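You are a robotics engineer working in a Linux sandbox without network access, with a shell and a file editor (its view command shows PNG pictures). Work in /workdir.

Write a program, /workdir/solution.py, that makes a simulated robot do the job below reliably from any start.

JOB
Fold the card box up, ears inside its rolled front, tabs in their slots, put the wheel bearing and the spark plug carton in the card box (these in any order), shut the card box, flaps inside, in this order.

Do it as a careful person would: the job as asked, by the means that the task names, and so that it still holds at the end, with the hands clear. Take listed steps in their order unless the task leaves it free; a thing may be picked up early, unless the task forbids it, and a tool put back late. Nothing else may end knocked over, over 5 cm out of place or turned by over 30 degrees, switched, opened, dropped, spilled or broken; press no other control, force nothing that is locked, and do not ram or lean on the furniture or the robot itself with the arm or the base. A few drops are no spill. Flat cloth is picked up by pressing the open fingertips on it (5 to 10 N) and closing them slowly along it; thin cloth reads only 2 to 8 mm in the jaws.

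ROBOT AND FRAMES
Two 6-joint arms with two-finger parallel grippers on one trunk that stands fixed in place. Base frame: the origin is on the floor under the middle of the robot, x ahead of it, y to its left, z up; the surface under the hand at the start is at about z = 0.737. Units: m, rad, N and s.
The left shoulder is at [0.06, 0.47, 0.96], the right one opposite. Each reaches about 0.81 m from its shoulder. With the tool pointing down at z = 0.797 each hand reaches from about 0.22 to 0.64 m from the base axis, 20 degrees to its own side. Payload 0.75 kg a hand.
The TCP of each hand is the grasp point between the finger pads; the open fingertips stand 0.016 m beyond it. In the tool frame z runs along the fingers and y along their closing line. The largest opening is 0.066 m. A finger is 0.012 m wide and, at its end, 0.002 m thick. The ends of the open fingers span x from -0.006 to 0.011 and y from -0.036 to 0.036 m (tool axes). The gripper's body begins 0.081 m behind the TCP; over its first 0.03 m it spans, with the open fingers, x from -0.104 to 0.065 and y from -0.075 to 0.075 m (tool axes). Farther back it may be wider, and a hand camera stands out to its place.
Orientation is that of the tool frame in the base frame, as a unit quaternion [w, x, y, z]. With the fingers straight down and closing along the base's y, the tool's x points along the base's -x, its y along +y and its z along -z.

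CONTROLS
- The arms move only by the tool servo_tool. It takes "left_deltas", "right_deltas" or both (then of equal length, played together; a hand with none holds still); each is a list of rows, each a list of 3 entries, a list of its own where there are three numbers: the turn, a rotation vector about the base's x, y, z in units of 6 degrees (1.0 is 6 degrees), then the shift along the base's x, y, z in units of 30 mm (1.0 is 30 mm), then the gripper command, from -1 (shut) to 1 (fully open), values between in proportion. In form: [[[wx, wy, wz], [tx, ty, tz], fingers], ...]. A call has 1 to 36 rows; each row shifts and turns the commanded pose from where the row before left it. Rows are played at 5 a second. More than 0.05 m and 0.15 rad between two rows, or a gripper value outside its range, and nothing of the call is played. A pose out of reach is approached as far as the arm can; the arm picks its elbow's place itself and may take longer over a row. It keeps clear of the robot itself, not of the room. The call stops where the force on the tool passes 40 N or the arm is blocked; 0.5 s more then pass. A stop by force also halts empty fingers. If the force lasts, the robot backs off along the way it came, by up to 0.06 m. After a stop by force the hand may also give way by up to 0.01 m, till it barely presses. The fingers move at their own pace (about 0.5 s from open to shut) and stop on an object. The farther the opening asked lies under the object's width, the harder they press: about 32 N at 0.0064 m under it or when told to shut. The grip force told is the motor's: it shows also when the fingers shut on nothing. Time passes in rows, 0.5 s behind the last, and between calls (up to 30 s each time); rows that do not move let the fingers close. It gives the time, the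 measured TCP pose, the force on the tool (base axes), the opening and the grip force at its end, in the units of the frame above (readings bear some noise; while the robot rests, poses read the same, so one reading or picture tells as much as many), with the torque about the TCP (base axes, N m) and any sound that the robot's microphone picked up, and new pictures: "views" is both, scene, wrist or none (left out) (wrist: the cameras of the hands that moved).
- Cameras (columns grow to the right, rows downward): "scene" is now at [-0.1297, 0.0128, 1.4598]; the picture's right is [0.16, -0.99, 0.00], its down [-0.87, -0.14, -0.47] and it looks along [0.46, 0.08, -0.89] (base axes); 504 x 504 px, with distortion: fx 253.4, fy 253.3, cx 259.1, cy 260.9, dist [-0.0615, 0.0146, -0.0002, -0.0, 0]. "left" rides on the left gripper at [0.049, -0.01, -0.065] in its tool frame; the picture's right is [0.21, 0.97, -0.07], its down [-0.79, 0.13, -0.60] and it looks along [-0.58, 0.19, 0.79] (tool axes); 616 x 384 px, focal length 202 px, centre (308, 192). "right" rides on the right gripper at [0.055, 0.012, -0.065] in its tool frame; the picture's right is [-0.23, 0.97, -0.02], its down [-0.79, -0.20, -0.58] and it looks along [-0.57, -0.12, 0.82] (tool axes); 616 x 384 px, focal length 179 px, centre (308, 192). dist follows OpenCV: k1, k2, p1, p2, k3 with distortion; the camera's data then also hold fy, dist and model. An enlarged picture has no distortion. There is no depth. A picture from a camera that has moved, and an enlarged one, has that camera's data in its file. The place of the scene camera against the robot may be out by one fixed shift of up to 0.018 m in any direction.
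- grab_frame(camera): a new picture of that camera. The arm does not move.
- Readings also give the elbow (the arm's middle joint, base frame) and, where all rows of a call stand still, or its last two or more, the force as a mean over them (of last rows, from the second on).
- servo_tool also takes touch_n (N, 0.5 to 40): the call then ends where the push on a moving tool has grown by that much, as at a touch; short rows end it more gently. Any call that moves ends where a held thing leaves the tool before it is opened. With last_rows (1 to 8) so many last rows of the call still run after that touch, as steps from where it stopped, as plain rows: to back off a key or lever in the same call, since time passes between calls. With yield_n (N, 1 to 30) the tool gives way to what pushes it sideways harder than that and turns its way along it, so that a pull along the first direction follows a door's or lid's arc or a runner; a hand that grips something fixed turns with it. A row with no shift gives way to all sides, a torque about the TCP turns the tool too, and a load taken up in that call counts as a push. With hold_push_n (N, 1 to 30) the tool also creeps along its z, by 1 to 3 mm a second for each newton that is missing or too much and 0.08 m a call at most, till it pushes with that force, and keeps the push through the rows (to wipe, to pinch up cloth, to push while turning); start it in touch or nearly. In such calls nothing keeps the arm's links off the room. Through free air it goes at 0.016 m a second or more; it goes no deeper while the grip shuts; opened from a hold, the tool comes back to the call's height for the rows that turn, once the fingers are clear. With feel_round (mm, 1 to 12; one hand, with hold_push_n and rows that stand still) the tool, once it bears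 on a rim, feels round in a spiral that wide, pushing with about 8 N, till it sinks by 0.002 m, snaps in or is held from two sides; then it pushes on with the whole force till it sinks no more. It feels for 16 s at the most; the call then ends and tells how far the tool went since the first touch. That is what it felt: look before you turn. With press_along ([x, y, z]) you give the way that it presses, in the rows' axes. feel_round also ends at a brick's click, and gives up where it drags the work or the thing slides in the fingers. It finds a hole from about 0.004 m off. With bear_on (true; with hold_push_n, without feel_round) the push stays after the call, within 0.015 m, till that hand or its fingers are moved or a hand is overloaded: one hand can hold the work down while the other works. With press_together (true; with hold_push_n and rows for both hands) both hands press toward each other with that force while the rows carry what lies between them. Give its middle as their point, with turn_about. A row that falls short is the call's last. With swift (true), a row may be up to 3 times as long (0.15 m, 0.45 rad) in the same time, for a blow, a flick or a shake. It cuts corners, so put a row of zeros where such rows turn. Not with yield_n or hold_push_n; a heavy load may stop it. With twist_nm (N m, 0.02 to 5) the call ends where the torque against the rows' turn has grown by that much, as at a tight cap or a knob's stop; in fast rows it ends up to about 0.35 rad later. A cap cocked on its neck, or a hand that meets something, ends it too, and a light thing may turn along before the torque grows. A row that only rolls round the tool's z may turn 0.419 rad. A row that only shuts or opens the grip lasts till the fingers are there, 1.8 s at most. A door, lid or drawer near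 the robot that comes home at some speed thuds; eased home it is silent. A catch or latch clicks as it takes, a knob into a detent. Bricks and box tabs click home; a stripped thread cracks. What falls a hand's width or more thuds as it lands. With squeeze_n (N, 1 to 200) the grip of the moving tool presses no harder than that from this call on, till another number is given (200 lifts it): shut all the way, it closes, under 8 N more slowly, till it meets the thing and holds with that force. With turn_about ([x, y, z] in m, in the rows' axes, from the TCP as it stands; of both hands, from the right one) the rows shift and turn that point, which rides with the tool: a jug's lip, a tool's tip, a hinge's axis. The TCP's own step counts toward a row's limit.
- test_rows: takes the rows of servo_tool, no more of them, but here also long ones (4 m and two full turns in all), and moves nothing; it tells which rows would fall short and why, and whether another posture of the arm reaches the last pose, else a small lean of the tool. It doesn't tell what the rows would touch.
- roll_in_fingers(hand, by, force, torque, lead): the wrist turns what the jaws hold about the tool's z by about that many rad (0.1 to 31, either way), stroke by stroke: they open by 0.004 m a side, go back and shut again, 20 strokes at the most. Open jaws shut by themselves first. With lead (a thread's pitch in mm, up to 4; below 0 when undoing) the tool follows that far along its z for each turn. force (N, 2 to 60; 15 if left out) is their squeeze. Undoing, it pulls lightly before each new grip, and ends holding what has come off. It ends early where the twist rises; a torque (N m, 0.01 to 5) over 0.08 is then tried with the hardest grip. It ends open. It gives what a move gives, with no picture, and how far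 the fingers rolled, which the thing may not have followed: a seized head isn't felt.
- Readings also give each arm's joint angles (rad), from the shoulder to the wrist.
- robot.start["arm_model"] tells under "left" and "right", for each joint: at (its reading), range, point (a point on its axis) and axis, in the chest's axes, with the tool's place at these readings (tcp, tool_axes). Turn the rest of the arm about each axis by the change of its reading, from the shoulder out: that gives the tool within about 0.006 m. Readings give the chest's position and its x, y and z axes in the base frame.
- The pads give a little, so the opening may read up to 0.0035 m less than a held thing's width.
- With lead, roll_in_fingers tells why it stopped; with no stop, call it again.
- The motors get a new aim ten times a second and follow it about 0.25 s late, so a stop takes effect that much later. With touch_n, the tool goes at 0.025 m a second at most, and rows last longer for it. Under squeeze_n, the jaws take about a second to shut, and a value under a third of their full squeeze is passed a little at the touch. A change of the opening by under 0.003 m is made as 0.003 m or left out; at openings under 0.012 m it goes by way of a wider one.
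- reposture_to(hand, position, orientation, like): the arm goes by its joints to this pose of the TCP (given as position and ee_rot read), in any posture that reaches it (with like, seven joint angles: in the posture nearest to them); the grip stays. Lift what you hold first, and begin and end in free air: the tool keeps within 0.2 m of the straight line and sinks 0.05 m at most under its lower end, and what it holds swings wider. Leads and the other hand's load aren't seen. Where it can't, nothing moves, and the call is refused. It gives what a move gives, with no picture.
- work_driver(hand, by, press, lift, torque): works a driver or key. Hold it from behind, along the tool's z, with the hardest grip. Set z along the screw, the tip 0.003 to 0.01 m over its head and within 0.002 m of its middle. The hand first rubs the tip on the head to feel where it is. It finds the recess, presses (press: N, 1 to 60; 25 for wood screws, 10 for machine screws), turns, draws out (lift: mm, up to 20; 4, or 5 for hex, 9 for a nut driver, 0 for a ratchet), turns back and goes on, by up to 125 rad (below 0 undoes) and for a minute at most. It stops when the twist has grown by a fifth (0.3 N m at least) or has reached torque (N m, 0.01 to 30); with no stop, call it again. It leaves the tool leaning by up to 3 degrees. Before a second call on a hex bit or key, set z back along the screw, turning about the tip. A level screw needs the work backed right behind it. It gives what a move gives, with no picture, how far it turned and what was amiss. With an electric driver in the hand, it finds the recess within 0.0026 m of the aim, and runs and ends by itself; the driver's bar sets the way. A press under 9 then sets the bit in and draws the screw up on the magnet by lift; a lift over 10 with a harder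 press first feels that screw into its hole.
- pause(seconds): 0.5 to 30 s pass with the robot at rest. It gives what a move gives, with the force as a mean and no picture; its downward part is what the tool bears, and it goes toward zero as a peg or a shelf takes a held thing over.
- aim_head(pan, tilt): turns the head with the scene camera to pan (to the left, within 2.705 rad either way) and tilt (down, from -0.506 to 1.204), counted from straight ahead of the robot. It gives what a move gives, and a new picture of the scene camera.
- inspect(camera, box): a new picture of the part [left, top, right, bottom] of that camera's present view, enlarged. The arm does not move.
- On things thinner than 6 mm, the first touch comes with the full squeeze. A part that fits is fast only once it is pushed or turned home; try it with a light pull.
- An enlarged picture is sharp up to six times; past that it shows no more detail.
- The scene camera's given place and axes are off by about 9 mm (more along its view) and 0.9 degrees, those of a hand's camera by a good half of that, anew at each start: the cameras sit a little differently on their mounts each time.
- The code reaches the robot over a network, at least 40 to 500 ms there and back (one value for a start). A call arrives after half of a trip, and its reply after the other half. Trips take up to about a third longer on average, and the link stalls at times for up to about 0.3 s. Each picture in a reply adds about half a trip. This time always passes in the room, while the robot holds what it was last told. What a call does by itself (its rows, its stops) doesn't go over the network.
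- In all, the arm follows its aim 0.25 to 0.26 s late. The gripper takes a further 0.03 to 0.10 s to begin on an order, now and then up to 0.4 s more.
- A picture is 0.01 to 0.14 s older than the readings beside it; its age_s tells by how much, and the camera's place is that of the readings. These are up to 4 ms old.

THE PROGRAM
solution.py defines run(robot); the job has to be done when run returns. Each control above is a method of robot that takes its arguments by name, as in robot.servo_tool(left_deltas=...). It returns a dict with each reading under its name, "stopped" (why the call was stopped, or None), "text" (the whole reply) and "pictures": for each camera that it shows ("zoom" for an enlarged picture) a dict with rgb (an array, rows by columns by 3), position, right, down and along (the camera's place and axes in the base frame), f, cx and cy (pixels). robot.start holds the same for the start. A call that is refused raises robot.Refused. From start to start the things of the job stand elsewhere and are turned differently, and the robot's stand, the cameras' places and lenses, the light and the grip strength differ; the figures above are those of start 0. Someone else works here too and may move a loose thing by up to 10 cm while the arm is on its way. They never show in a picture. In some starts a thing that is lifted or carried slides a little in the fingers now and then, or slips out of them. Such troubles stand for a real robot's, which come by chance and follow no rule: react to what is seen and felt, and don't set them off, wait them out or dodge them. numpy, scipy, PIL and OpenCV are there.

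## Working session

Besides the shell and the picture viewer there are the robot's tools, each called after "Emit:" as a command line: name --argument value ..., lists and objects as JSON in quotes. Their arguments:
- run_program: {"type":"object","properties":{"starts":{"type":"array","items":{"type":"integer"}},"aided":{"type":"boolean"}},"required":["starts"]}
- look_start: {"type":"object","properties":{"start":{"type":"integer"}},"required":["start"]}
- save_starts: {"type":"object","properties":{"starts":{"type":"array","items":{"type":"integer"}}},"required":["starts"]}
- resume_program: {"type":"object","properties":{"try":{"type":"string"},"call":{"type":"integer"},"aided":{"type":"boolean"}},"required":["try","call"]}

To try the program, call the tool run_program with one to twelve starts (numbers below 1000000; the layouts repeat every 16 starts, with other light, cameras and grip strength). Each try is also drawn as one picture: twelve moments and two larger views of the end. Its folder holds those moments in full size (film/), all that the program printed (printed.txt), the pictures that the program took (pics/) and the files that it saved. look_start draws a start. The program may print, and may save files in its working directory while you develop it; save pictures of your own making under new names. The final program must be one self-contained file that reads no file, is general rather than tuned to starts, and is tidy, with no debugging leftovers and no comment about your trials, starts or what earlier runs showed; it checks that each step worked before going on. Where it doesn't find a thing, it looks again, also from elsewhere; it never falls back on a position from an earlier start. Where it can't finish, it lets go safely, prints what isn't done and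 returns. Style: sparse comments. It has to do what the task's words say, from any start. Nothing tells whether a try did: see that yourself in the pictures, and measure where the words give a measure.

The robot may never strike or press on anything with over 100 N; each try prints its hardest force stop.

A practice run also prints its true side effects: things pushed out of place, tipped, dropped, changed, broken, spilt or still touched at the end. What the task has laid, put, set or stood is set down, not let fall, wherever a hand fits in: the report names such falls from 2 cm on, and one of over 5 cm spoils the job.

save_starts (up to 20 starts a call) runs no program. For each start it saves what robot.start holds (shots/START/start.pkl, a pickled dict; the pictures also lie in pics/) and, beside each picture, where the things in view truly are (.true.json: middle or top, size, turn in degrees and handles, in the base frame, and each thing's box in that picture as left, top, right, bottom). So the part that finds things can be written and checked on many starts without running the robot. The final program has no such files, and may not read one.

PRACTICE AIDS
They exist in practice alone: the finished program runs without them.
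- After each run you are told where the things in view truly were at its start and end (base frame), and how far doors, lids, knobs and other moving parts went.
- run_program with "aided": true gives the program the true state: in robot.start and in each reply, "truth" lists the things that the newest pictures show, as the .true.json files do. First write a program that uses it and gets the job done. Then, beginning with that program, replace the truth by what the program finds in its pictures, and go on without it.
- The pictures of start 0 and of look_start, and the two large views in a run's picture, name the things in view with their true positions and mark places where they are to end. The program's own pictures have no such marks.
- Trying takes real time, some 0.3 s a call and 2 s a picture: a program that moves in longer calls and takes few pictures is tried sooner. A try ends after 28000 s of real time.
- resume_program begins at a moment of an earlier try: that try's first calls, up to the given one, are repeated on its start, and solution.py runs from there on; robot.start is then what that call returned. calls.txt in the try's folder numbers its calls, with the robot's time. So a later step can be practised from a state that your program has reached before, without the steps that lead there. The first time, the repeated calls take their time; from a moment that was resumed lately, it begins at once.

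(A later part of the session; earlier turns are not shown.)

```bash
cd /workdir; ls -R runs/003_start12; cat runs/003_start12/calls.txt; head -c 3000 runs/003_start12/printed.txt; python3 - <<'E'
from PIL import Image
import glob
f=sorted(glob.glob('runs/003_start12/pics/*zoom.png'))
W=Image.new('RGB',(504*3,504*2))
for i,s in enumerate(f): W.paste(Image.open(s),((i%3)*504,(i//3)*504))
W.save('v/a.png')
E
```

```text
runs/003_start12:
calls.txt
film
film.png
pics
printed.txt
solution.py

runs/003_start12/film:
00_0s.png
01_0s.png
02_4s.png
03_4s.png
04_4s.png
05_4s.png
06_5s.png
07_5s.png
08_5s.png
09_5s.png
10_8s.png
11_8s.png

runs/003_start12/pics:
000_left.json
000_left.png
000_right.json
000_right.png
000_scene.json
000_scene.png
001_left.json
001_left.png
001_right.json
001_right.png
001_scene.json
001_scene.png
002_scene.json
002_scene.png
003_zoom.json
003_zoom.png
004_zoom.json
004_zoom.png
005_zoom.json
005_zoom.png
006_zoom.json
006_zoom.png
007_zoom.json
007_zoom.png
008_zoom.json
008_zoom.png
1 3.7 s servo_tool
2 5.5 s aim_head
3 5.9 s inspect
4 6.3 s inspect
5 6.7 s inspect
6 7.1 s inspect
7 7.6 s inspect
8 8.0 s inspect
clock: 3.7
left_position: [0.3302, 0.4977, 1.0499]
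left_ee_rot: [-0.013, 0.001, 1.0, -0.004]
left_wrist_force: [1.4, -0.9, -5.3]
left_moment: [0.1, -0.3, -0.01]
left_gripper_width: 0.0661
left_finger_force: 0.1
left_joint angles: [-0.106, -0.271, 0.0, 1.892, 0.007, 1.546, -0.11]
left_elbow: [0.037, 0.4681, 1.2651]
right_position: [0.3316, -0.347, 1.052]
right_ee_rot: [-0.006, -0.001, 1.0, -0.002]
right_wrist_force: [9.6, 5.7, 1.9]
right_moment: [0.04, -0.27, 0.01]
right_gripper_width: 0.0
right_finger_force: 19.5
right_joint angles: [0.424, -0.192, 0.0, 1.81, 0.002, 1.538, 0.422]
right_elbow: [0.061, -0.4689, 1.266]
left joints allow a turn about the tool's z of: [2.793, -3.142]
right joints allow a turn about the tool's z of: [2.618, -3.316]
chest position: [-0.0001, -0.0, 0.96]
chest axes: [[1.0, 0.0, 0.0], [0.0, 1.0, 0.0], [0.0, 0.0, 1.0]]
head pan, tilt: [0.11, 0.853]
dict_keys(['stopped', 'text', 'clock', 'left_position', 'left_ee_rot', 'left_wrist_force', 'left_moment', 'left_gripper_width', 'left_finger_force', 'left_joint angles', 'left_elbow', 'right_position', 'right_ee_rot', 'right_wrist_force', 'right_moment', 'right_gripper_width', 'right_finger_force', 'right_joint angles', 'right_elbow', "left joints allow a turn about the tool's z of", "right joints allow a turn about the tool's z of", 'chest position', 'chest axes', 'head pan, tilt', 'truth', 'pictures'])
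[{'name': 'card box', 'centre': [0.394, 0.09, 0.749], 'size': [0.163, 0.143, 0.003], 'yaw': -7.0, 'tilt': 0, 'foot_top_z': [0.748, 0.751]}, {'name': 'wheel bearing', 'centre': [0.288, -0.126, 0.756], 'size': [0.054, 0.052, 0.017], 'yaw': -68.0, 'tilt': 0, 'foot_top_z': [0.748, 0.765]}, {'name': 'card box inside', 'top': [0.395, 0.092, 0.751], 'size': [0.136, 0.106], 'yaw': -7.0}, {'name': 'spark plug carton', 'centre': [0.56, -0.132, 0.758], 'size': [0.084, 0.023, 0.021], 'yaw': -9.0, 'tilt': 0, 'foot_top_z': [0.748, 0.769]}, {'name': 'polishing arbor', 'centre': [0.37, 0.664, 0.788], 'size': [0.021, 0.021, 0.067], 'yaw': -88.0, 'tilt': 0, 'foot_top_z': [0.755, 0.822]}, {'name': 'felt wheel', 'centre': [0.453, 0.666, 0.781], 'size': [0.052, 0.051, 0.016], 'yaw': -88.0, 'tilt': 0, 'foot_top_z': [0.773, 0.789]}, {'name': 'card box lid flap', 'centre': [0.429, 0.36, 0.749], 'handles': [[0.431, 0.372, 0.749]], 'moves': 'turns', 'axis': [0.99, -0.13, 0.0], 'pivot': [0.427, 0.341, 0.749], 'now': 0.0, 'shut_open': [90.0, 0.0]}, {'name': 'steel flange', 'centre': [0.516, 0.633, 0.783], 'size': [0.031, 0.031, 0.006], 'yaw': -88.0, 'tilt': 0, 'foot_top_z': [0.78, 0.786]}, {'name': 'blue fuse', 'centre': [0.556, -0.364, 0.774], 'size': [0.009, 0.029, 0.034], 'yaw': -82.0, 'tilt': 0, 'foot_top_z': [0.757, 0.791]}, {'name': 'arbor holder', 'centre': [0.457, 0.666, 0.766], 'size': [0.116, 0.242, 0.036], 'yaw': -88.0, 'tilt': 0, 'foot_top_z': [0.748, 0.784]}, {'name': 'red fuse', 'centre': [0.562, -0.407, 0.774], 'size': [0.009, 0.029, 0.034], 'yaw': -82.0, 'tilt': 0, 'foot_top_z': [0.757, 0.7
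```

View /workdir/v/a.png

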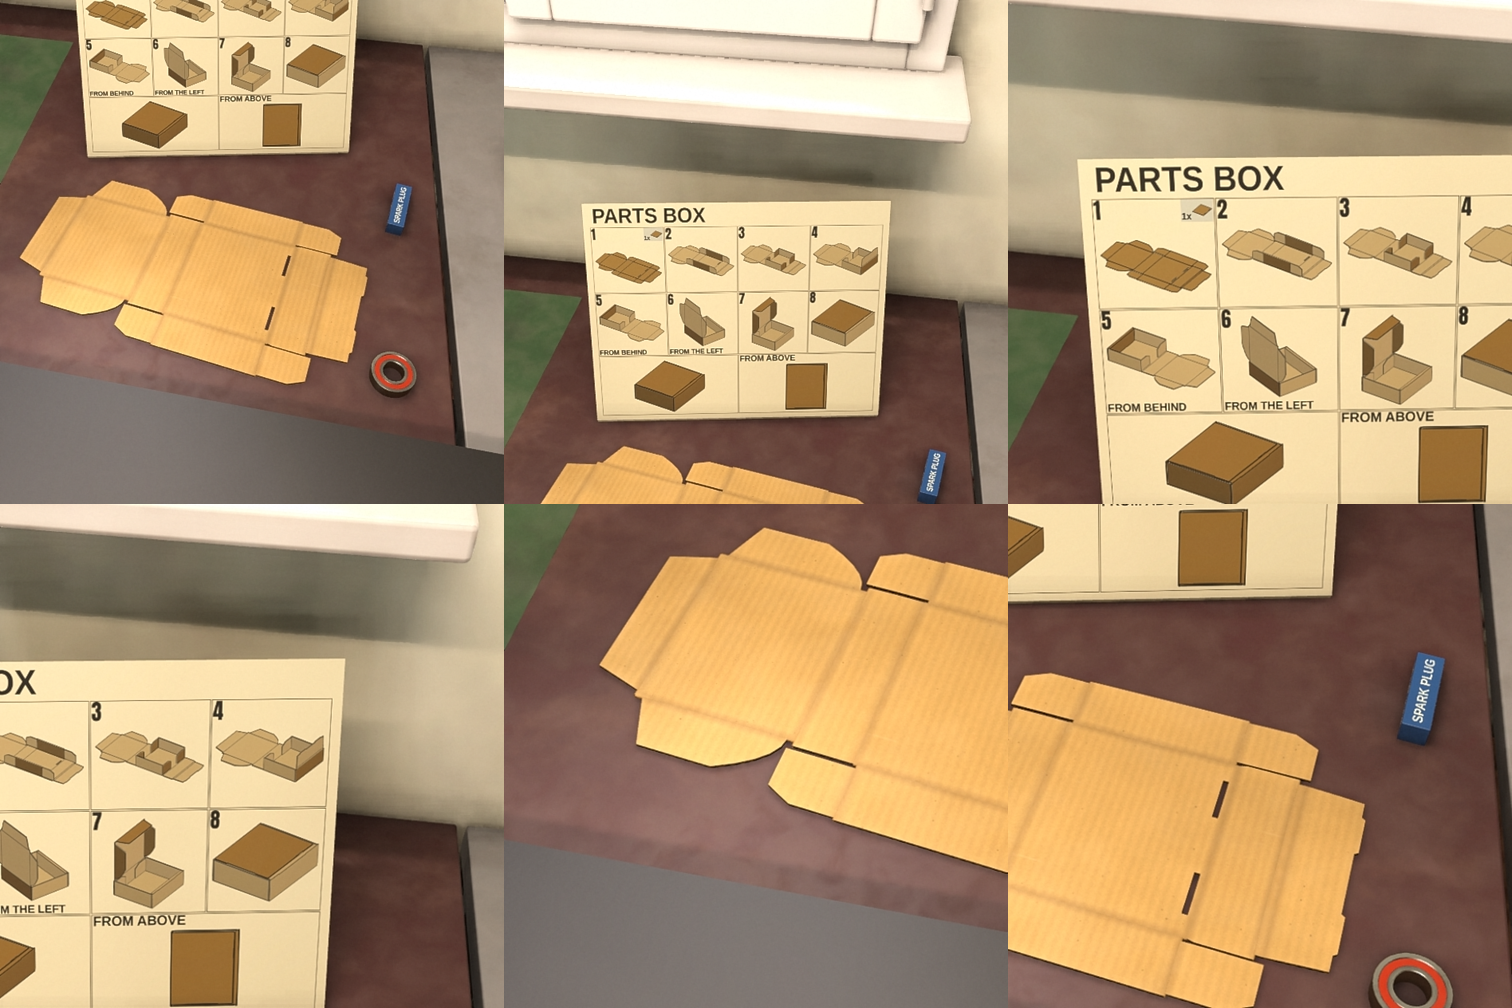

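View /workdir/runs/003_start12/film.png

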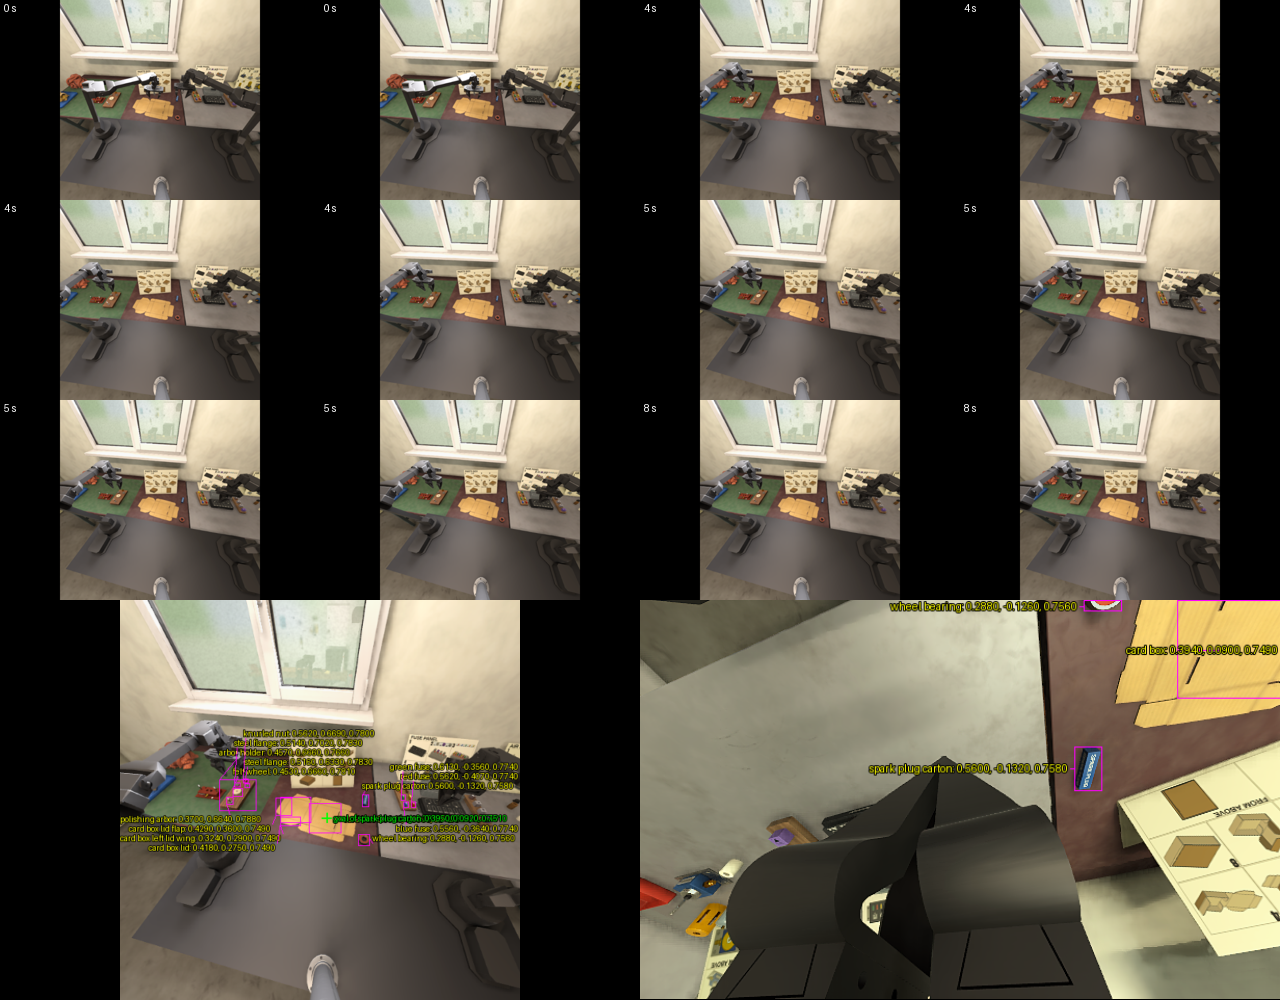

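```bash
cd /workdir; mkdir -p dev; cat > solution.py <<'E'
import numpy as np, pickle
from scipy.spatial.transform import Rotation as Rot
def Q(q): return Rot.from_quat([q[1],q[2],q[3],q[0]]).as_matrix()
DOWN=np.diag([-1.,1,-1])
def rv(*v): return Rot.from_rotvec(np.radians(v)).as_matrix()
LOG=[]
def run(robot):
    st={'r':robot.start}
    def keep(r,tag):
        st['r']={**st['r'],**r}
        LOG.append((tag,{k:v for k,v in r.items()}))
    def go(h,p,R,g,views=None,tag=''):
        r=st['r'];p0=np.array(r[h+'_position']);R0=Q(r[h+'_ee_rot'])
        d=np.array(p)-p0;w=Rot.from_matrix(R@R0.T).as_rotvec()
        n=int(max(np.linalg.norm(d)/0.03,np.linalg.norm(w)/0.12,2))+1
        rows=[[(np.degrees(w)/6/n).tolist(),(d/0.03/n).tolist(),g]]*n+[[[0,0,0],[0,0,0],g]]*2
        kw={h+'_deltas':rows}
        if views: kw['views']=views
        r=robot.servo_tool(**kw);keep(r,tag)
        print(tag,h,'err',np.round((np.array(r[h+'_position'])-p)*1000,1),np.round(np.degrees(Rot.from_matrix(Q(r[h+'_ee_rot'])@R.T).as_rotvec()),1),r[h+'_wrist_force'],r['stopped'],r['clock'])
    def zoom(p,half,tag):
        c=st['cam'];d=np.array(p)-c['position'];u=c['cx']+c['f']*d@c['right']/(d@c['along']);v=c['cy']+c['f']*d@c['down']/(d@c['along'])
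        r=robot.inspect(camera='scene',box=[int(u-half),int(v-half),int(u+half),int(v+half)]);LOG.append((tag,r))
    go('left',[0.33,0.52,1.05],DOWN,1);go('right',[0.33,-0.35,1.05],DOWN,1)
    r=robot.aim_head(pan=0.25,tilt=0.93);keep(r,'head');st['cam']=r['pictures']['scene']
    zoom([0.43,0.11,0.75],80,'blank')
    for p in ([0.44,-0.02,0.75],[0.42,0.11,0.75],[0.40,0.24,0.75]): zoom(p,42,'blank')
    # fingers seen by the scene camera
    cam=st['cam']
    P=np.array([0.25,0.0,1.10])
    for g in (1,-1):
        for a in (0,90):
            go('right',P,rv(0,45,0)@rv(0,0,a)@DOWN,g,tag='f',views='wrist' if a==0 else None)
            zoom(P+[0.04,0,0.04],62,'finger')
    # repeated null calls
    for i in range(4):
        r=robot.servo_tool(right_deltas=[[[0,0,0],[0,0,0],1]]*2);keep(r,'null');print(r['right_position'],r['right_ee_rot'])
    go('right',[0.4,-0.05,0.9],DOWN,1)
    for i in range(3):
        r=robot.servo_tool(right_deltas=[[[0,0,0],[0,0,0],1]]*2);keep(r,'null');print(r['right_position'],r['right_ee_rot'])
    for ax in (0,1,2):
      for s in (1,-1):
        for i in range(4):
            d=[0,0,0];d[ax]=s/30
            r=robot.servo_tool(right_deltas=[[[0,0,0],d,1]]);keep(r,'step');print(ax,s,r['right_position'],r['right_ee_rot'],r['right_wrist_force'])
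    print(robot.test_rows(right_deltas=[[[0,0,0],[15,0,0],1]])['text'])
    pickle.dump(LOG,open('log.pkl','wb'))
E
```

```text
(no output)
```

Emit:
run_program --starts '[4]' --aided true

```text
start 4: the program ran to its end; ended at 47 s after 48 calls; force stops 0; side effects: none; picture: runs/004_start4/film.png
truly, at the start (base frame, m): card box middle [0.429, 0.053, 0.75], turned 9.0 degrees; wheel bearing middle [0.288, -0.159, 0.758], turned -100.0 degrees; card box inside top [0.429, 0.055, 0.752], turned 9.0 degrees; spark plug carton middle [0.452, -0.195, 0.759], turned -25.0 degrees; card box left back ear middle [0.31, 0.13, 0.75], turned to 0.0 degrees (shut 90.0, open 0.0); card box left side middle [0.325, 0.036, 0.75], turned to -0.0 degrees (shut 90.0, open 0.0); card box back wall middle [0.414, 0.148, 0.75], turned to -0.0 degrees (shut 90.0, open 0.0); card box left lid wing middle [0.305, 0.225, 0.75], turned to 0.0 degrees (shut 90.0, open 0.0); card box lid middle [0.399, 0.237, 0.75], turned to -0.0 degrees (shut 90.0, open 0.0); card box left front ear middle [0.341, -0.06, 0.75], turned to -0.0 degrees (shut 90.0, open 0.0); card box front wall middle [0.444, -0.041, 0.75], turned to -0.0 degrees (shut 90.0, open 0.0); card box inner wall middle [0.453, -0.095, 0.75], turned to 0.0 degrees (shut 90.0, open 0.0); card box right back ear middle [0.518, 0.164, 0.75], turned to 0.0 degrees (shut 90.0, open 0.0); card box right side middle [0.533, 0.07, 0.75], turned to -0.0 degrees (shut 90.0, open 0.0); blue fuse middle [0.473, -0.405, 0.777], turned -82.0 degrees; card box wall top middle [0.449, -0.068, 0.75], turned to -0.0 degrees (shut 90.0, open 0.0)
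truly, at the end (base frame, m): card box middle [0.429, 0.053, 0.75], turned 9.0 degrees; wheel bearing middle [0.288, -0.159, 0.758], turned -100.0 degrees; card box inside top [0.429, 0.055, 0.752], turned 9.0 degrees; spark plug carton middle [0.452, -0.195, 0.759], turned -25.0 degrees; card box front wall middle [0.444, -0.041, 0.75], turned to -0.0 degrees (shut 90.0, open 0.0); card box wall top middle [0.449, -0.068, 0.75], turned to -0.0 degrees (shut 90.0, open 0.0); card box left front ear middle [0.341, -0.06, 0.75], turned to -0.0 degrees (shut 90.0, open 0.0); card box inner wall middle [0.453, -0.095, 0.75], turned to 0.0 degrees (shut 90.0, open 0.0); card box left side middle [0.325, 0.036, 0.75], turned to -0.0 degrees (shut 90.0, open 0.0); card box right front ear middle [0.549, -0.026, 0.75], turned to -0.0 degrees (shut 90.0, open 0.0); card box right side middle [0.533, 0.07, 0.75], turned to -0.0 degrees (shut 90.0, open 0.0); card box back wall middle [0.414, 0.148, 0.75], turned to -0.0 degrees (shut 90.0, open 0.0); card box left back ear middle [0.31, 0.13, 0.75], turned to 0.0 degrees (shut 90.0, open 0.0); card box right back ear middle [0.518, 0.164, 0.75], turned to 0.0 degrees (shut 90.0, open 0.0); polishing arbor middle [0.458, 0.588, 0.792], turned -91.0 degrees; card box lid middle [0.399, 0.237, 0.75], turned to -0.0 degrees (shut 90.0, open 0.0)
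truly, parts that move: card box left back ear turns from 90 (shut) to 0 (open) degrees: 0 at the start, 0 to 0 on the way, 0 at the end; card box left side turns from 90 (shut) to 0 (open) degrees: -0 at the start, -0 to -0 on the way, -0 at the end; card box back wall turns from 90 (shut) to 0 (open) degrees: -0 at the start, -0 to -0 on the way, -0 at the end; card box left lid wing turns from 90 (shut) to 0 (open) degrees: 0 at the start, 0 to 0 on the way, 0 at the end; card box lid turns from 90 (shut) to 0 (open) degrees: -0 at the start, -0 to -0 on the way, -0 at the end; card box left front ear turns from 90 (shut) to 0 (open) degrees: -0 at the start, -0 to -0 on the way, -0 at the end; card box front wall turns from 90 (shut) to 0 (open) degrees: -0 at the start, -0 to -0 on the way, -0 at the end; card box inner wall turns from 90 (shut) to 0 (open) degrees: 0 at the start, 0 to 0 on the way, 0 at the end
7.6  -7.5] [-39.8  -4.3 -48.1] [-5.7, -6.9, -2.0] None 15.7
[0.2569, -0.0479, 1.0925] [-0.317, -0.219, 0.918, 0.1]
[0.2569, -0.0479, 1.0925] [-0.317, -0.219, 0.918, 0.1]
[0.2569, -0.0479, 1.0925] [-0.317, -0.219, 0.918, 0.1]
[0.2569, -0.0479, 1.0925] [-0.317, -0.219, 0.918, 0.1]
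 right err [-2.8 -2.6  3.4] [0.2 0.  0.9] [2.5, 2.0, 4.5] None 23.0
[0.3972, -0.0526, 0.9034] [0.0, -0.008, 1.0, 0.002]
[0.3972, -0.0526, 0.9034] [0.0, -0.008, 1.0, 0.002]
[0.3972, -0.0526, 0.9034] [0.0, -0.008, 1.0, 0.002]
0 1 [0.3976, -0.0531, 0.9005] [0.0, -0.008, 1.0, -0.001] [-4.1, -4.7, 2.4]
0 1 [0.3982, -0.0539, 0.9003] [0.002, -0.008, 1.0, -0.003] [-7.7, -8.9, 2.2]
0 1 [0.3982, -0.0539, 0.9003] [0.002, -0.008, 1.0, -0.003] [-5.9, -8.8, 0.6]
0 1 [0.399, -0.0529, 0.8984] [0.002, -0.008, 1.0, -0.003] [-10.4, -13.3, -2.1]
0 -1 [0.3991, -0.0528, 0.8984] [0.002, -0.008, 1.0, -0.003] [-9.5, -11.7, -2.1]
0 -1 [0.3991, -0.0528, 0.8984] [0.002, -0.008, 1.0, -0.003] [-2.4, -3.4, 1.4]
0 -1 [0.3982, -0.0521, 0.8984] [0.002, -0.008, 1.0, -0.003] [-0.3, -1.5, 2.1]
0 -1 [0.398, -0.0522, 0.8982] [0.002, -0.008, 1.0, -0.003] [3.5, 4.5, 3.7]
1 1 [0.3974, -0.0518, 0.8983] [0.002, -0.008, 1.0, -0.003] [0.2, 0.1, 2.8]
1 1 [0.3971, -0.0516, 0.8982] [0.002, -0.008, 1.0, -0.003] [-6.0, -7.5, -0.4]
1 1 [0.3972, -0.0504, 0.8983] [0.002, -0.008, 1.0, -0.003] [-8.8, -11.9, -1.3]
1 1 [0.3963, -0.0497, 0.8987] [0.002, -0.008, 1.0, -0.003] [-10.7, -13.9, -2.8]
1 -1 [0.3962, -0.0496, 0.8987] [0.002, -0.008, 1.0, -0.003] [-8.7, -11.3, -1.3]
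1 -1 [0.3963, -0.0496, 0.8987] [0.002, -0.008, 1.0, -0.003] [-2.4, -2.8, 3.1]
1 -1 [0.3957, -0.0503, 0.8972] [0.001, -0.008, 1.0, -0.004] [4.5, 6.2, 3.4]
1 -1 [0.3956, -0.0505, 0.8968] [0.0, -0.008, 1.0, -0.005] [4.5, 6.4, 3.7]
2 1 [0.3951, -0.0508, 0.896] [-0.001, -0.008, 1.0, -0.006] [4.1, 5.9, 2.3]
2 1 [0.3951, -0.0508, 0.896] [-0.001, -0.008, 1.0, -0.006] [-0.9, -1.5, 0.5]
2 1 [0.3951, -0.0508, 0.896] [-0.001, -0.008, 1.0, -0.006] [-3.4, -2.9, -1.0]
2 1 [0.3948, -0.0511, 0.896] [-0.001, -0.008, 1.0, -0.007] [-5.5, -4.8, -1.9]
2 -1 [0.3948, -0.0511, 0.896] [-0.001, -0.008, 1.0, -0.007] [2.1, 2.5, 2.2]
2 -1 [0.3948, -0.0511, 0.896] [-0.001, -0.008, 1.0, -0.007] [3.9, 5.6, 2.3]
2 -1 [0.3948, -0.0511, 0.896] [-0.001, -0.008, 1.0, -0.007] [-1.7, -1.2, 0.6]
2 -1 [0.395, -0.051, 0.8957] [-0.001, -0.008, 1.0, -0.006] [5.2, 6.4, 3.0]
right hand would fall short: row 1 (row 1: the arm is stretched; short by 0.37 m and 0.0 rad; no clear posture reaches the last pose from here)
```

```bash
cd /workdir; head -8 runs/004_start4/printed.txt; cat > dev/sheet.py <<'E'
#!/usr/bin/env python3
# sheet.py out cols scale files...
import sys
from PIL import Image, ImageDraw
out,cols,sc=sys.argv[1],int(sys.argv[2]),float(sys.argv[3]);f=sys.argv[4:]
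im=[Image.open(x).convert('RGB') for x in f]
im=[i.resize((int(i.width*sc),int(i.height*sc)),Image.LANCZOS) for i in im]
w=max(i.width for i in im);h=max(i.height for i in im)
W=Image.new('RGB',(w*cols,h*((len(im)+cols-1)//cols)))
for k,i in enumerate(im):
    ImageDraw.Draw(i).text((3,3),f[k].split('/')[-1][:-4],fill=(0,255,0))
    W.paste(i,((k%cols)*w,(k//cols)*h))
W.save(out)
E
python3 dev/sheet.py v/a.png 3 1 runs/004_start4/pics/*zoom.png; ls runs/004_start4/pics/*.png
```

```text
 left err [ 0.1 -0.6  1.2] [-1.1  0.8  0. ] [-1.6, -1.5, -7.1] None 4.0
 right err [ 2.9  1.4 -0.1] [0.2 0.5 0. ] [9.7, 4.2, 2.5] None 6.2
f right err [ 14.1 -69.4  -7. ] [ -0.2 -10.3  -0.9] [-12.6, -15.8, -8.6] None 11.0
f right err [ 10.2 -55.6  -6.9] [-45.8  -5.5 -55.2] [-13.4, -16.4, -9.1] None 12.7
f right err [  9.5 -53.9  -7.1] [13.5 -7.7 12.4] [-12.4, -16.2, -9.0] None 14.2
f right err [  7.  -47.6  -7.5] [-39.8  -4.3 -48.1] [-5.7, -6.9, -2.0] None 15.7
[0.2569, -0.0479, 1.0925] [-0.317, -0.219, 0.918, 0.1]
[0.2569, -0.0479, 1.0925] [-0.317, -0.219, 0.918, 0.1]
runs/004_start4/pics/000_left.png
runs/004_start4/pics/000_right.png
runs/004_start4/pics/000_scene.png
runs/004_start4/pics/004_scene.png
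runs/004_start4/pics/005_zoom.png
runs/004_start4/pics/006_zoom.png
runs/004_start4/pics/007_zoom.png
runs/004_start4/pics/008_zoom.png
runs/004_start4/pics/009_right.png
runs/004_start4/pics/010_zoom.png
runs/004_start4/pics/013_zoom.png
runs/004_start4/pics/014_right.png
runs/004_start4/pics/015_zoom.png
runs/004_start4/pics/017_zoom.png
```

View /workdir/v/a.png

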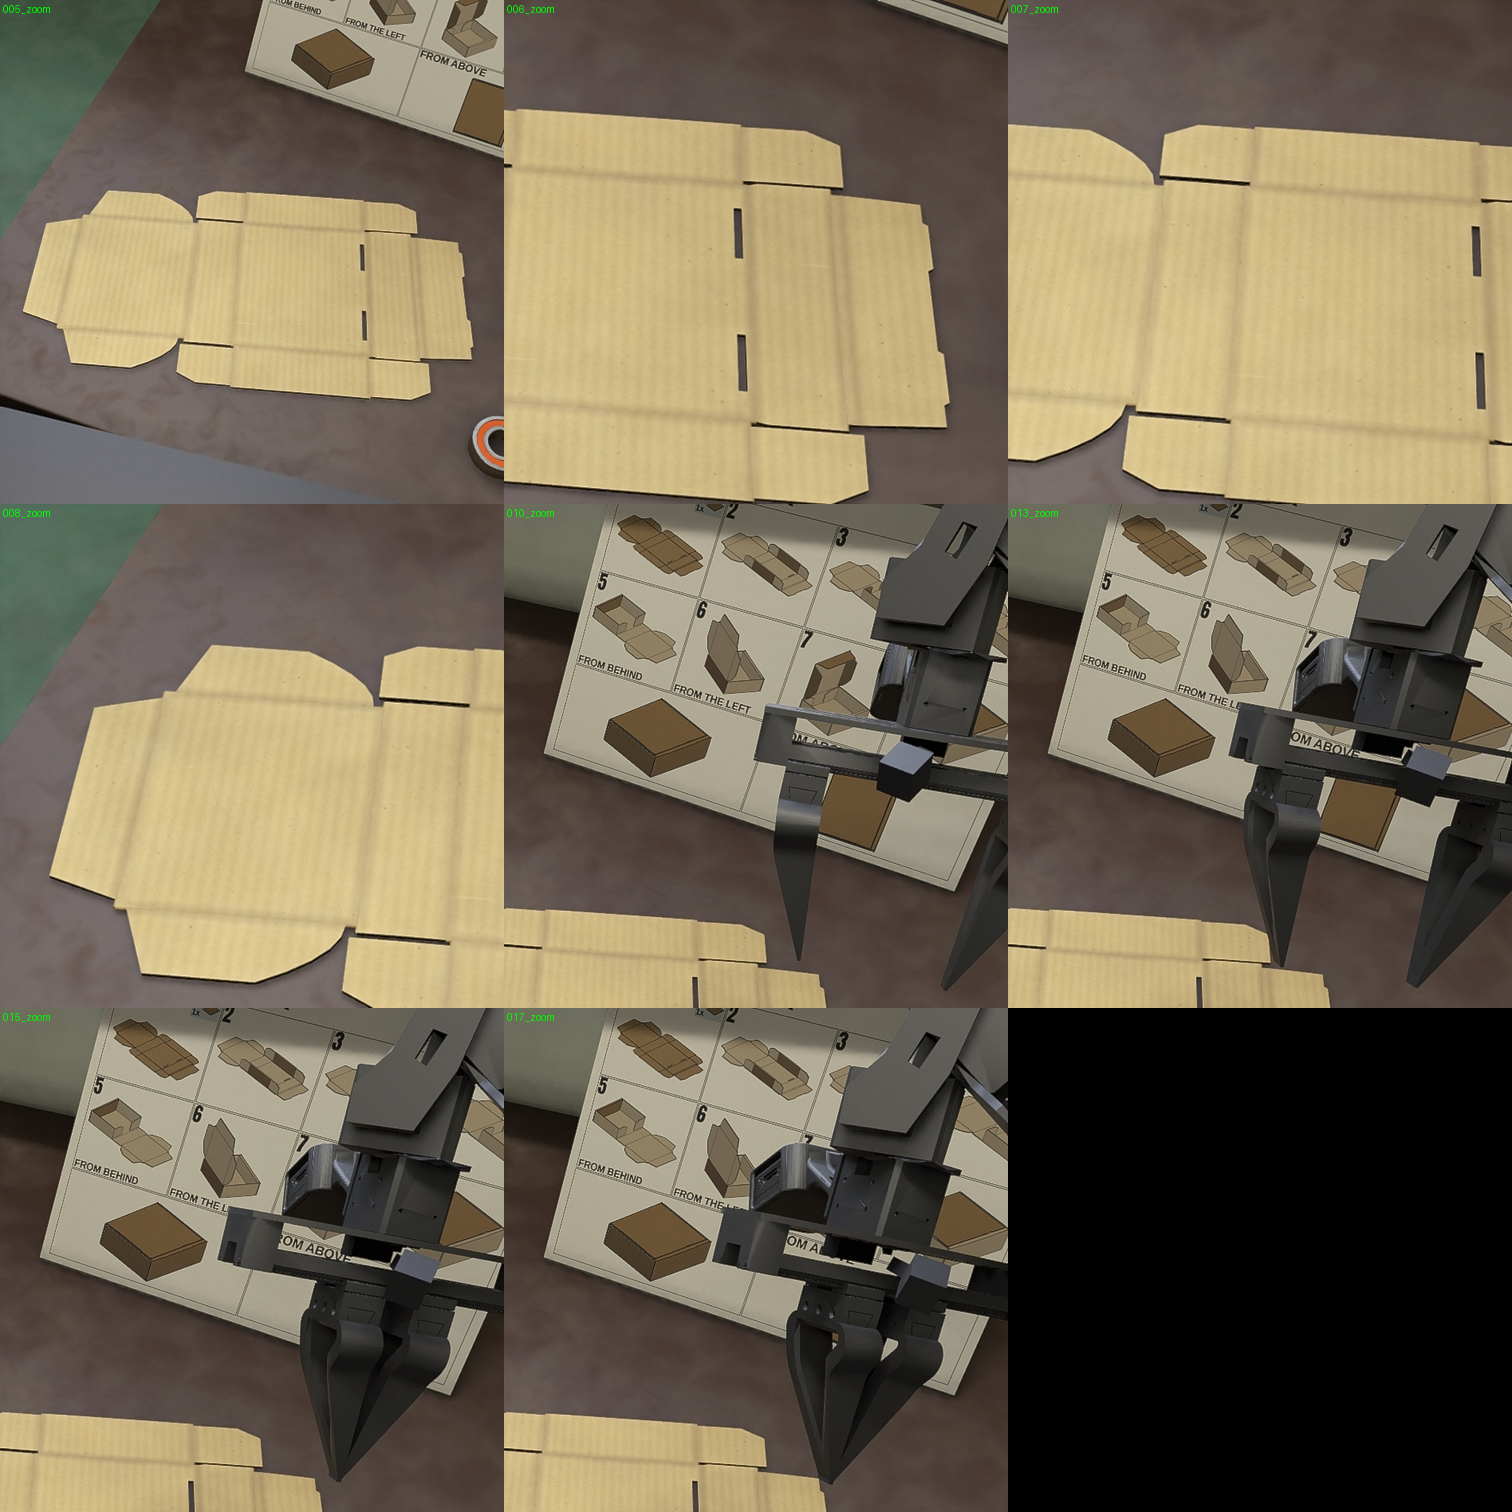

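```bash
cd /workdir; cat > dev/rect0.py <<'E'
import pickle,numpy as np,cv2
from PIL import Image
L=pickle.load(open('runs/004_start4/log.pkl','rb'))
Z=[r for t,r in L if t=='blank']
for z in Z: print(len(z.get('truth',[])),[t['name'][9:] for t in z.get('truth',[])])
print([(t,len(r.get('truth',[]))) for t,r in L][:24])
T={t['name']:t for z in Z for t in z['truth']}
a=np.array(T['card box lid flap']['centre'])-T['card box inner wall']['centre'];yaw=np.arctan2(-a[0],a[1]);print(np.degrees(yaw))
c=np.array([0.429,0.053,0.7515]);R=np.array([[np.cos(yaw),-np.sin(yaw),0],[np.sin(yaw),np.cos(yaw),0],[0,0,1]])
S=3
ys=np.arange(310,-190,-1/S);xs=np.arange(150,-150,-1/S)
X,Y=np.meshgrid(xs,ys,indexing='ij');P=np.stack([X,Y,0*X],-1)/1000@R.T+c
acc=np.zeros(X.shape+(3,));w=np.zeros(X.shape)
for z in Z[1:]:
    p=z['pictures']['zoom'];d=P-p['position'];u=p['cx']+p['f']*(d@p['right'])/(d@p['along']);v=p['cy']+p['f']*(d@p['down'])/(d@p['along'])
    m=(u>1)&(u<502)&(v>1)&(v<502)
    acc+=cv2.remap(p['rgb'],(u-.5).astype('f4'),(v-.5).astype('f4'),cv2.INTER_CUBIC)*m[...,None];w+=m
im=(acc/np.maximum(w,1)[...,None]).astype('u1')
np.save('v/rect.npy',im)
for y in range(-180,310,20):
    cv2.line(im,(int((310-y)*S),0),(int((310-y)*S),12),(0,255,0));cv2.putText(im,str(y),(int((310-y)*S)-12,25),0,.4,(0,255,0))
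for x in range(-140,150,20):
    cv2.line(im,(0,int((150-x)*S)),(12,int((150-x)*S)),(0,255,0));cv2.putText(im,str(x),(14,int((150-x)*S)+4),0,.4,(0,255,0))
Image.fromarray(im).save('v/a.png')
E
python3 dev/rect0.py
```

```text
16 ['', 'ring', 'inside', 'g carton', '', ' arbor', '', 'e', 'se', 'l', 'lid flap', 'der', 'se', '', 'e', 'nge']
16 ['', 'ring', 'inside', 'g carton', '', ' arbor', '', 'e', 'se', 'l', 'lid flap', 'der', 'se', '', 'e', 'nge']
16 ['', 'ring', 'inside', 'g carton', '', ' arbor', '', 'e', 'se', 'l', 'lid flap', 'der', 'se', '', 'e', 'nge']
16 ['', 'ring', 'inside', 'g carton', '', ' arbor', '', 'e', 'se', 'l', 'lid flap', 'der', 'se', '', 'e', 'nge']
[('', 16), ('', 16), ('head', 16), ('blank', 16), ('blank', 16), ('blank', 16), ('blank', 16), ('f', 16), ('finger', 16), ('f', 16), ('finger', 16), ('f', 16), ('finger', 16), ('f', 16), ('finger', 16), ('null', 16), ('null', 16), ('null', 16), ('null', 16), ('', 16), ('null', 16), ('null', 16), ('null', 16), ('step', 16)]Traceback (most recent call last):
  File "/workdir/dev/rect0.py", line 8, in <module>
    a=np.array(T['card box lid flap']['centre'])-T['card box inner wall']['centre'];yaw=np.arctan2(-a[0],a[1]);print(np.degrees(yaw))
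                                                 ~^^^^^^^^^^^^^^^^^^^^^^^
KeyError: 'card box inner wall'
```

View /workdir/v/a.png

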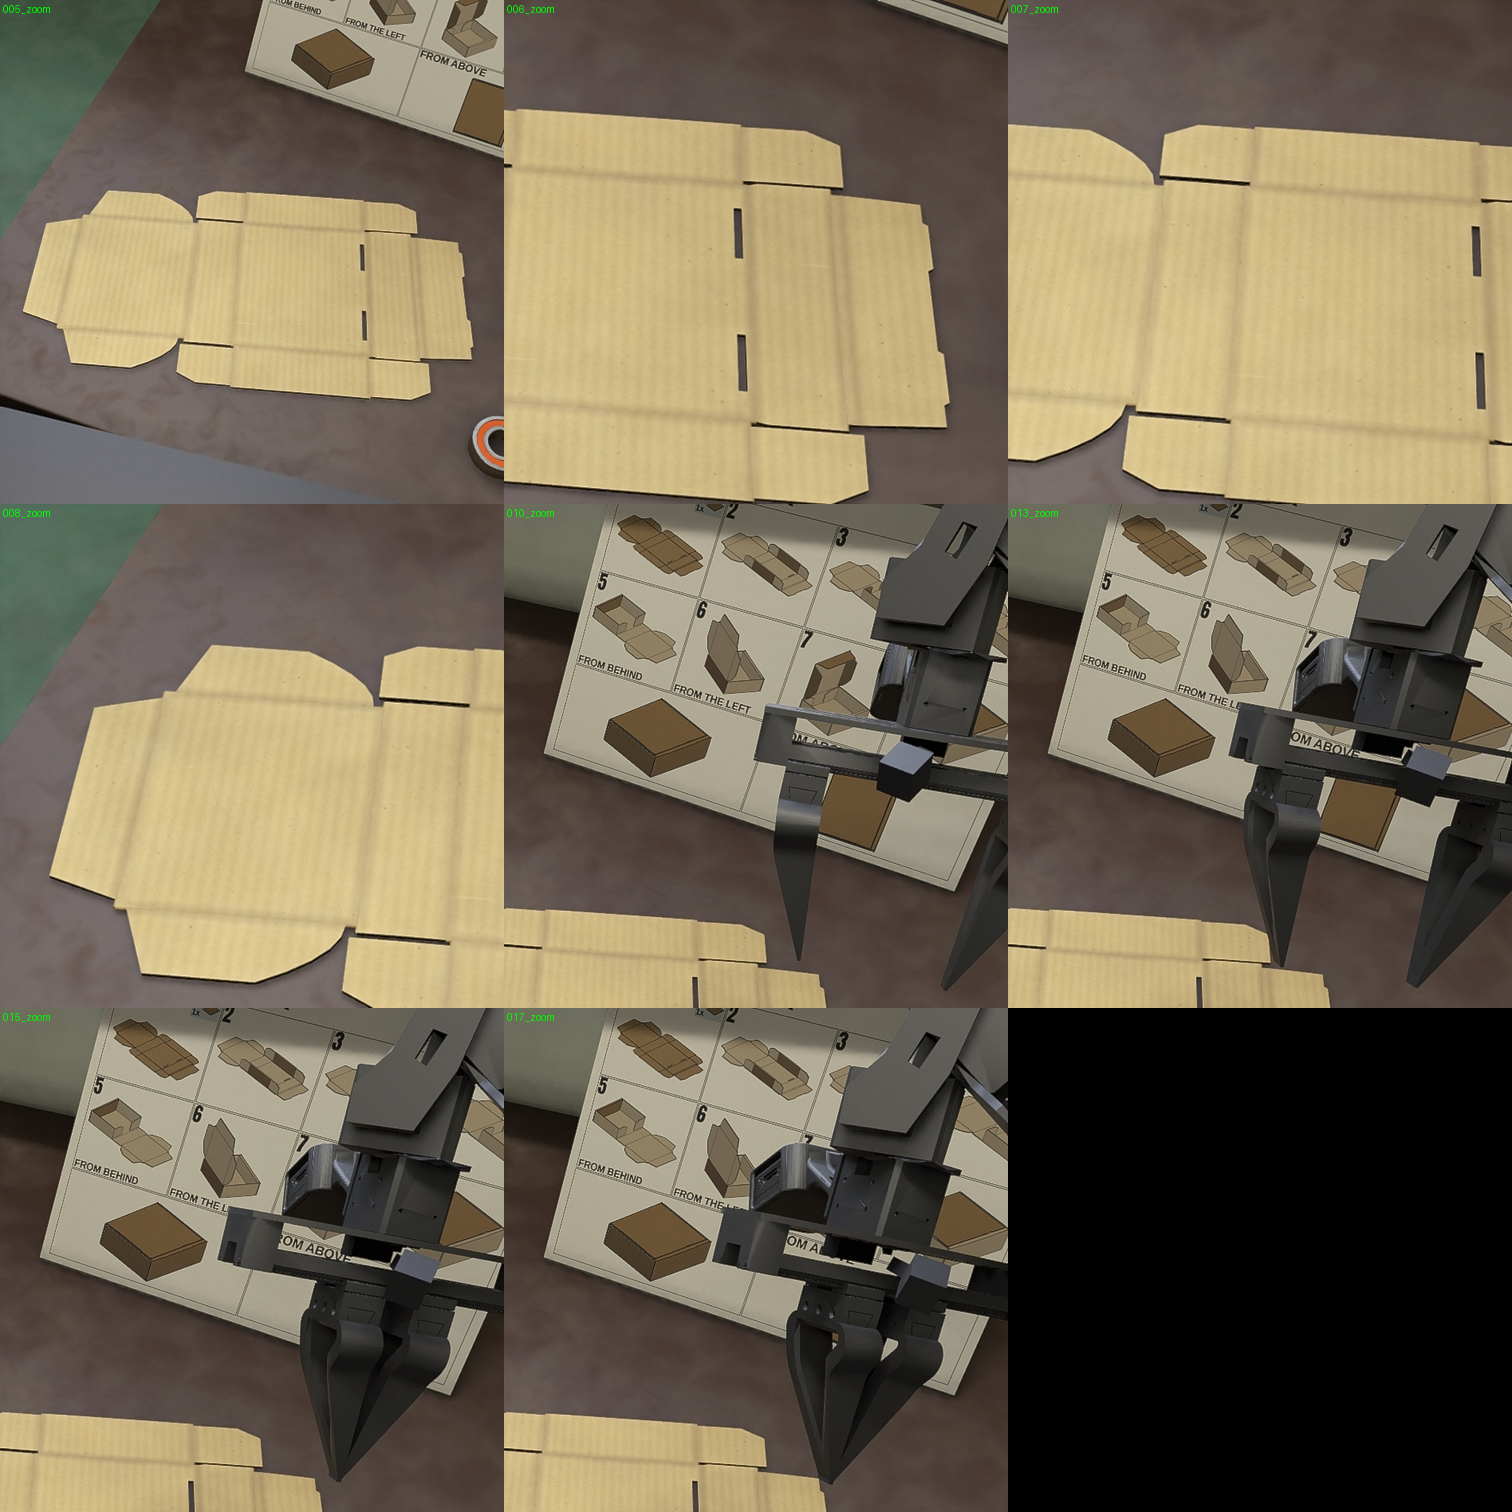

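```bash
cd /workdir; python3 - <<'E'
s=open('dev/rect0.py').read()
s=s.replace("T['card box inner wall']['centre']","[0.453,-0.095,0.75]").replace("for z in Z: print","for z in []: print")
open('dev/rect0.py','w').write(s)
E
python3 dev/rect0.py | tail -1
```

```text
9.26167632955409
```

View /workdir/v/a.png

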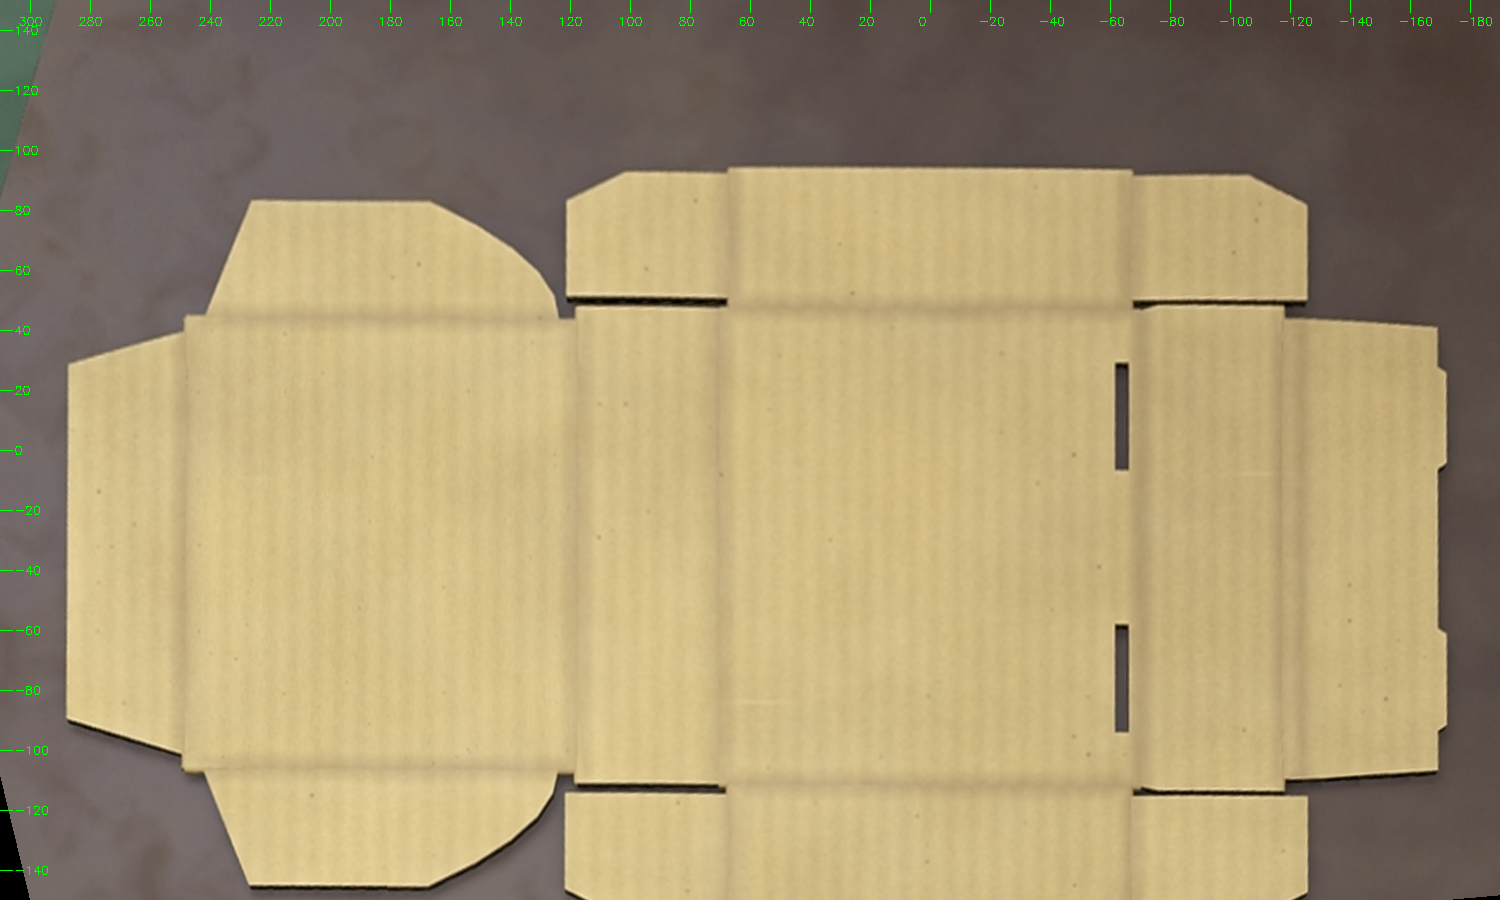

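```bash
cd /workdir; cat > dev/kin0.py <<'E'
import numpy as np, pickle
from scipy.spatial.transform import Rotation as Rot
def Q(q): return Rot.from_quat([q[1],q[2],q[3],q[0]]).as_matrix()
def rx(a): c,s=np.cos(a),np.sin(a); return np.array([[1,0,0],[0,c,-s],[0,s,c]])
def ry(a): c,s=np.cos(a),np.sin(a); return np.array([[c,0,s],[0,1,0],[-s,0,c]])
def rz(a): c,s=np.cos(a),np.sin(a); return np.array([[c,-s,0],[s,c,0],[0,0,1]])
def rlog(R): return Rot.from_matrix(R).as_rotvec()
def rexp(w): return Rot.from_rotvec(w).as_matrix()
DOWN=np.diag([-1.,1,-1]); M=ry(np.pi/2)
L1,L2,L3,BEND=0.30585,0.3,0.1997,0.19595
SG={'left':-1,'right':1}
def fk(h,q):
    s=SG[h];A=rz(s*q[0]);e=np.array([0.06,-0.47*s,0.96])+A@ry(q[1]+BEND)[:,2]*L1
    F=A@ry(q[1]+q[2]-np.pi/2);R=F@rx(s*q[3])@ry(q[4])@rx(s*q[5])@M
    return e+F[:,0]*L2+R[:,2]*L3,R
def ik(h,p,R):
    s=SG[h];w=p-R[:,2]*L3-[0.06,-0.47*s,0.96];d=np.linalg.norm(w)
    if d>L1+L2-0.003: return None
    a=np.arctan2(w[1],w[0]);el=np.arctan2(w[2],np.hypot(w[0],w[1]))
    u=el+np.arccos((L1**2+d*d-L2**2)/(2*L1*d));f=el-np.arccos((L2**2+d*d-L1**2)/(2*L2*d))
    q1=np.pi/2-u-BEND;q2=-f-q1+np.pi/2
    W=(rz(a)@ry(-f)).T@R@M.T
    return np.array([s*a,q1,q2,s*np.arctan2(W[1,0],-W[2,0]),np.arccos(np.clip(W[0,0],-1,1)),s*np.arctan2(W[0,1],W[0,2])])
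def joints(r,h): return np.delete(np.array(r[h+'_joint angles']),2)
E
cat dev/kin0.py - > solution.py <<'E'
LOG=[]
def run(robot):
    s=robot.start
    cmd={h:(np.array(s[h+'_position']),Q(s[h+'_ee_rot'])) for h in SG}
    T={t['name']:t for t in s['truth']};c=np.array(T['card box']['centre']);B=rz(np.radians(T['card box']['yaw']))
    def go(h,p,R,g,views=None,tag='',hold=3):
        p=np.array(p,float);q0=ik(h,*cmd[h]);q1=ik(h,p,R)
        n=2
        while True:
            P=[cmd[h]]+[fk(h,q0+(q1-q0)*(i+1)/n) for i in range(n)]
            D=[(rlog(b[1]@a[1].T),b[0]-a[0]) for a,b in zip(P,P[1:])]
            if max(max(np.linalg.norm(w)/0.13,np.linalg.norm(d)/0.035) for w,d in D)<1: break
            n+=1
        rows=[[(np.degrees(w)/6).tolist(),(d/0.03).tolist(),g] for w,d in D]+[[[0,0,0],[0,0,0],g]]*hold
        while rows:
            kw={h+'_deltas':rows[:36]};rows=rows[36:]
            if views and not rows: kw['views']=views
            r=robot.servo_tool(**kw)
        cmd[h]=(p,R);LOG.append((tag,h,q0,q1,r))
        print(tag,h[0],np.round((joints(r,h)-q1)*1000).astype(int),np.sign(q1-q0).astype(int),np.round((np.array(r[h+'_position'])-p)*1000,1),r['stopped'],r['clock'])
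    park={'left':[0.33,0.52,1.05],'right':[0.33,-0.40,1.05]}
    for h in SG: go(h,park[h],DOWN,1)
    rng=np.random.default_rng(1)
    for h in SG:
        k=0
        while k<22:
            az=rng.uniform(-1.7,1.7)+SG[h]*0.9
            R=rexp([rng.normal()*0.3,rng.normal()*0.3,0])@rz(az)@DOWN
            al=R@np.array([-0.35,0,0.93]);ht=rng.uniform(0.07,0.22)
            if al[2]>-0.7: continue
            tg=c+B@[0,rng.uniform(-0.08,0.2),0]
            p=tg-al*(ht+0.065)/-al[2]-R@[0.05,0,-0.065]
            q=ik(h,p,R);w=p-R[:,2]*0.15
            if q is None or q[2]<0.5 or not 0.4<q[4]<2.1 or abs(q[5])>2.8 or not 0.27<w[0]<0.52 or p[2]<c[2]+0.06 or w[1]<-0.15: continue
            go(h,p,R,1,views='wrist',tag='cal');k+=1
        go(h,cmd[h][0]+[0,0,0.05],cmd[h][1],1)
        go(h,park[h],DOWN,1)
    pickle.dump((s,LOG),open('log.pkl','wb'))
    print('\n'*3+'.'*1500)
E
```

```text
(no output)
```

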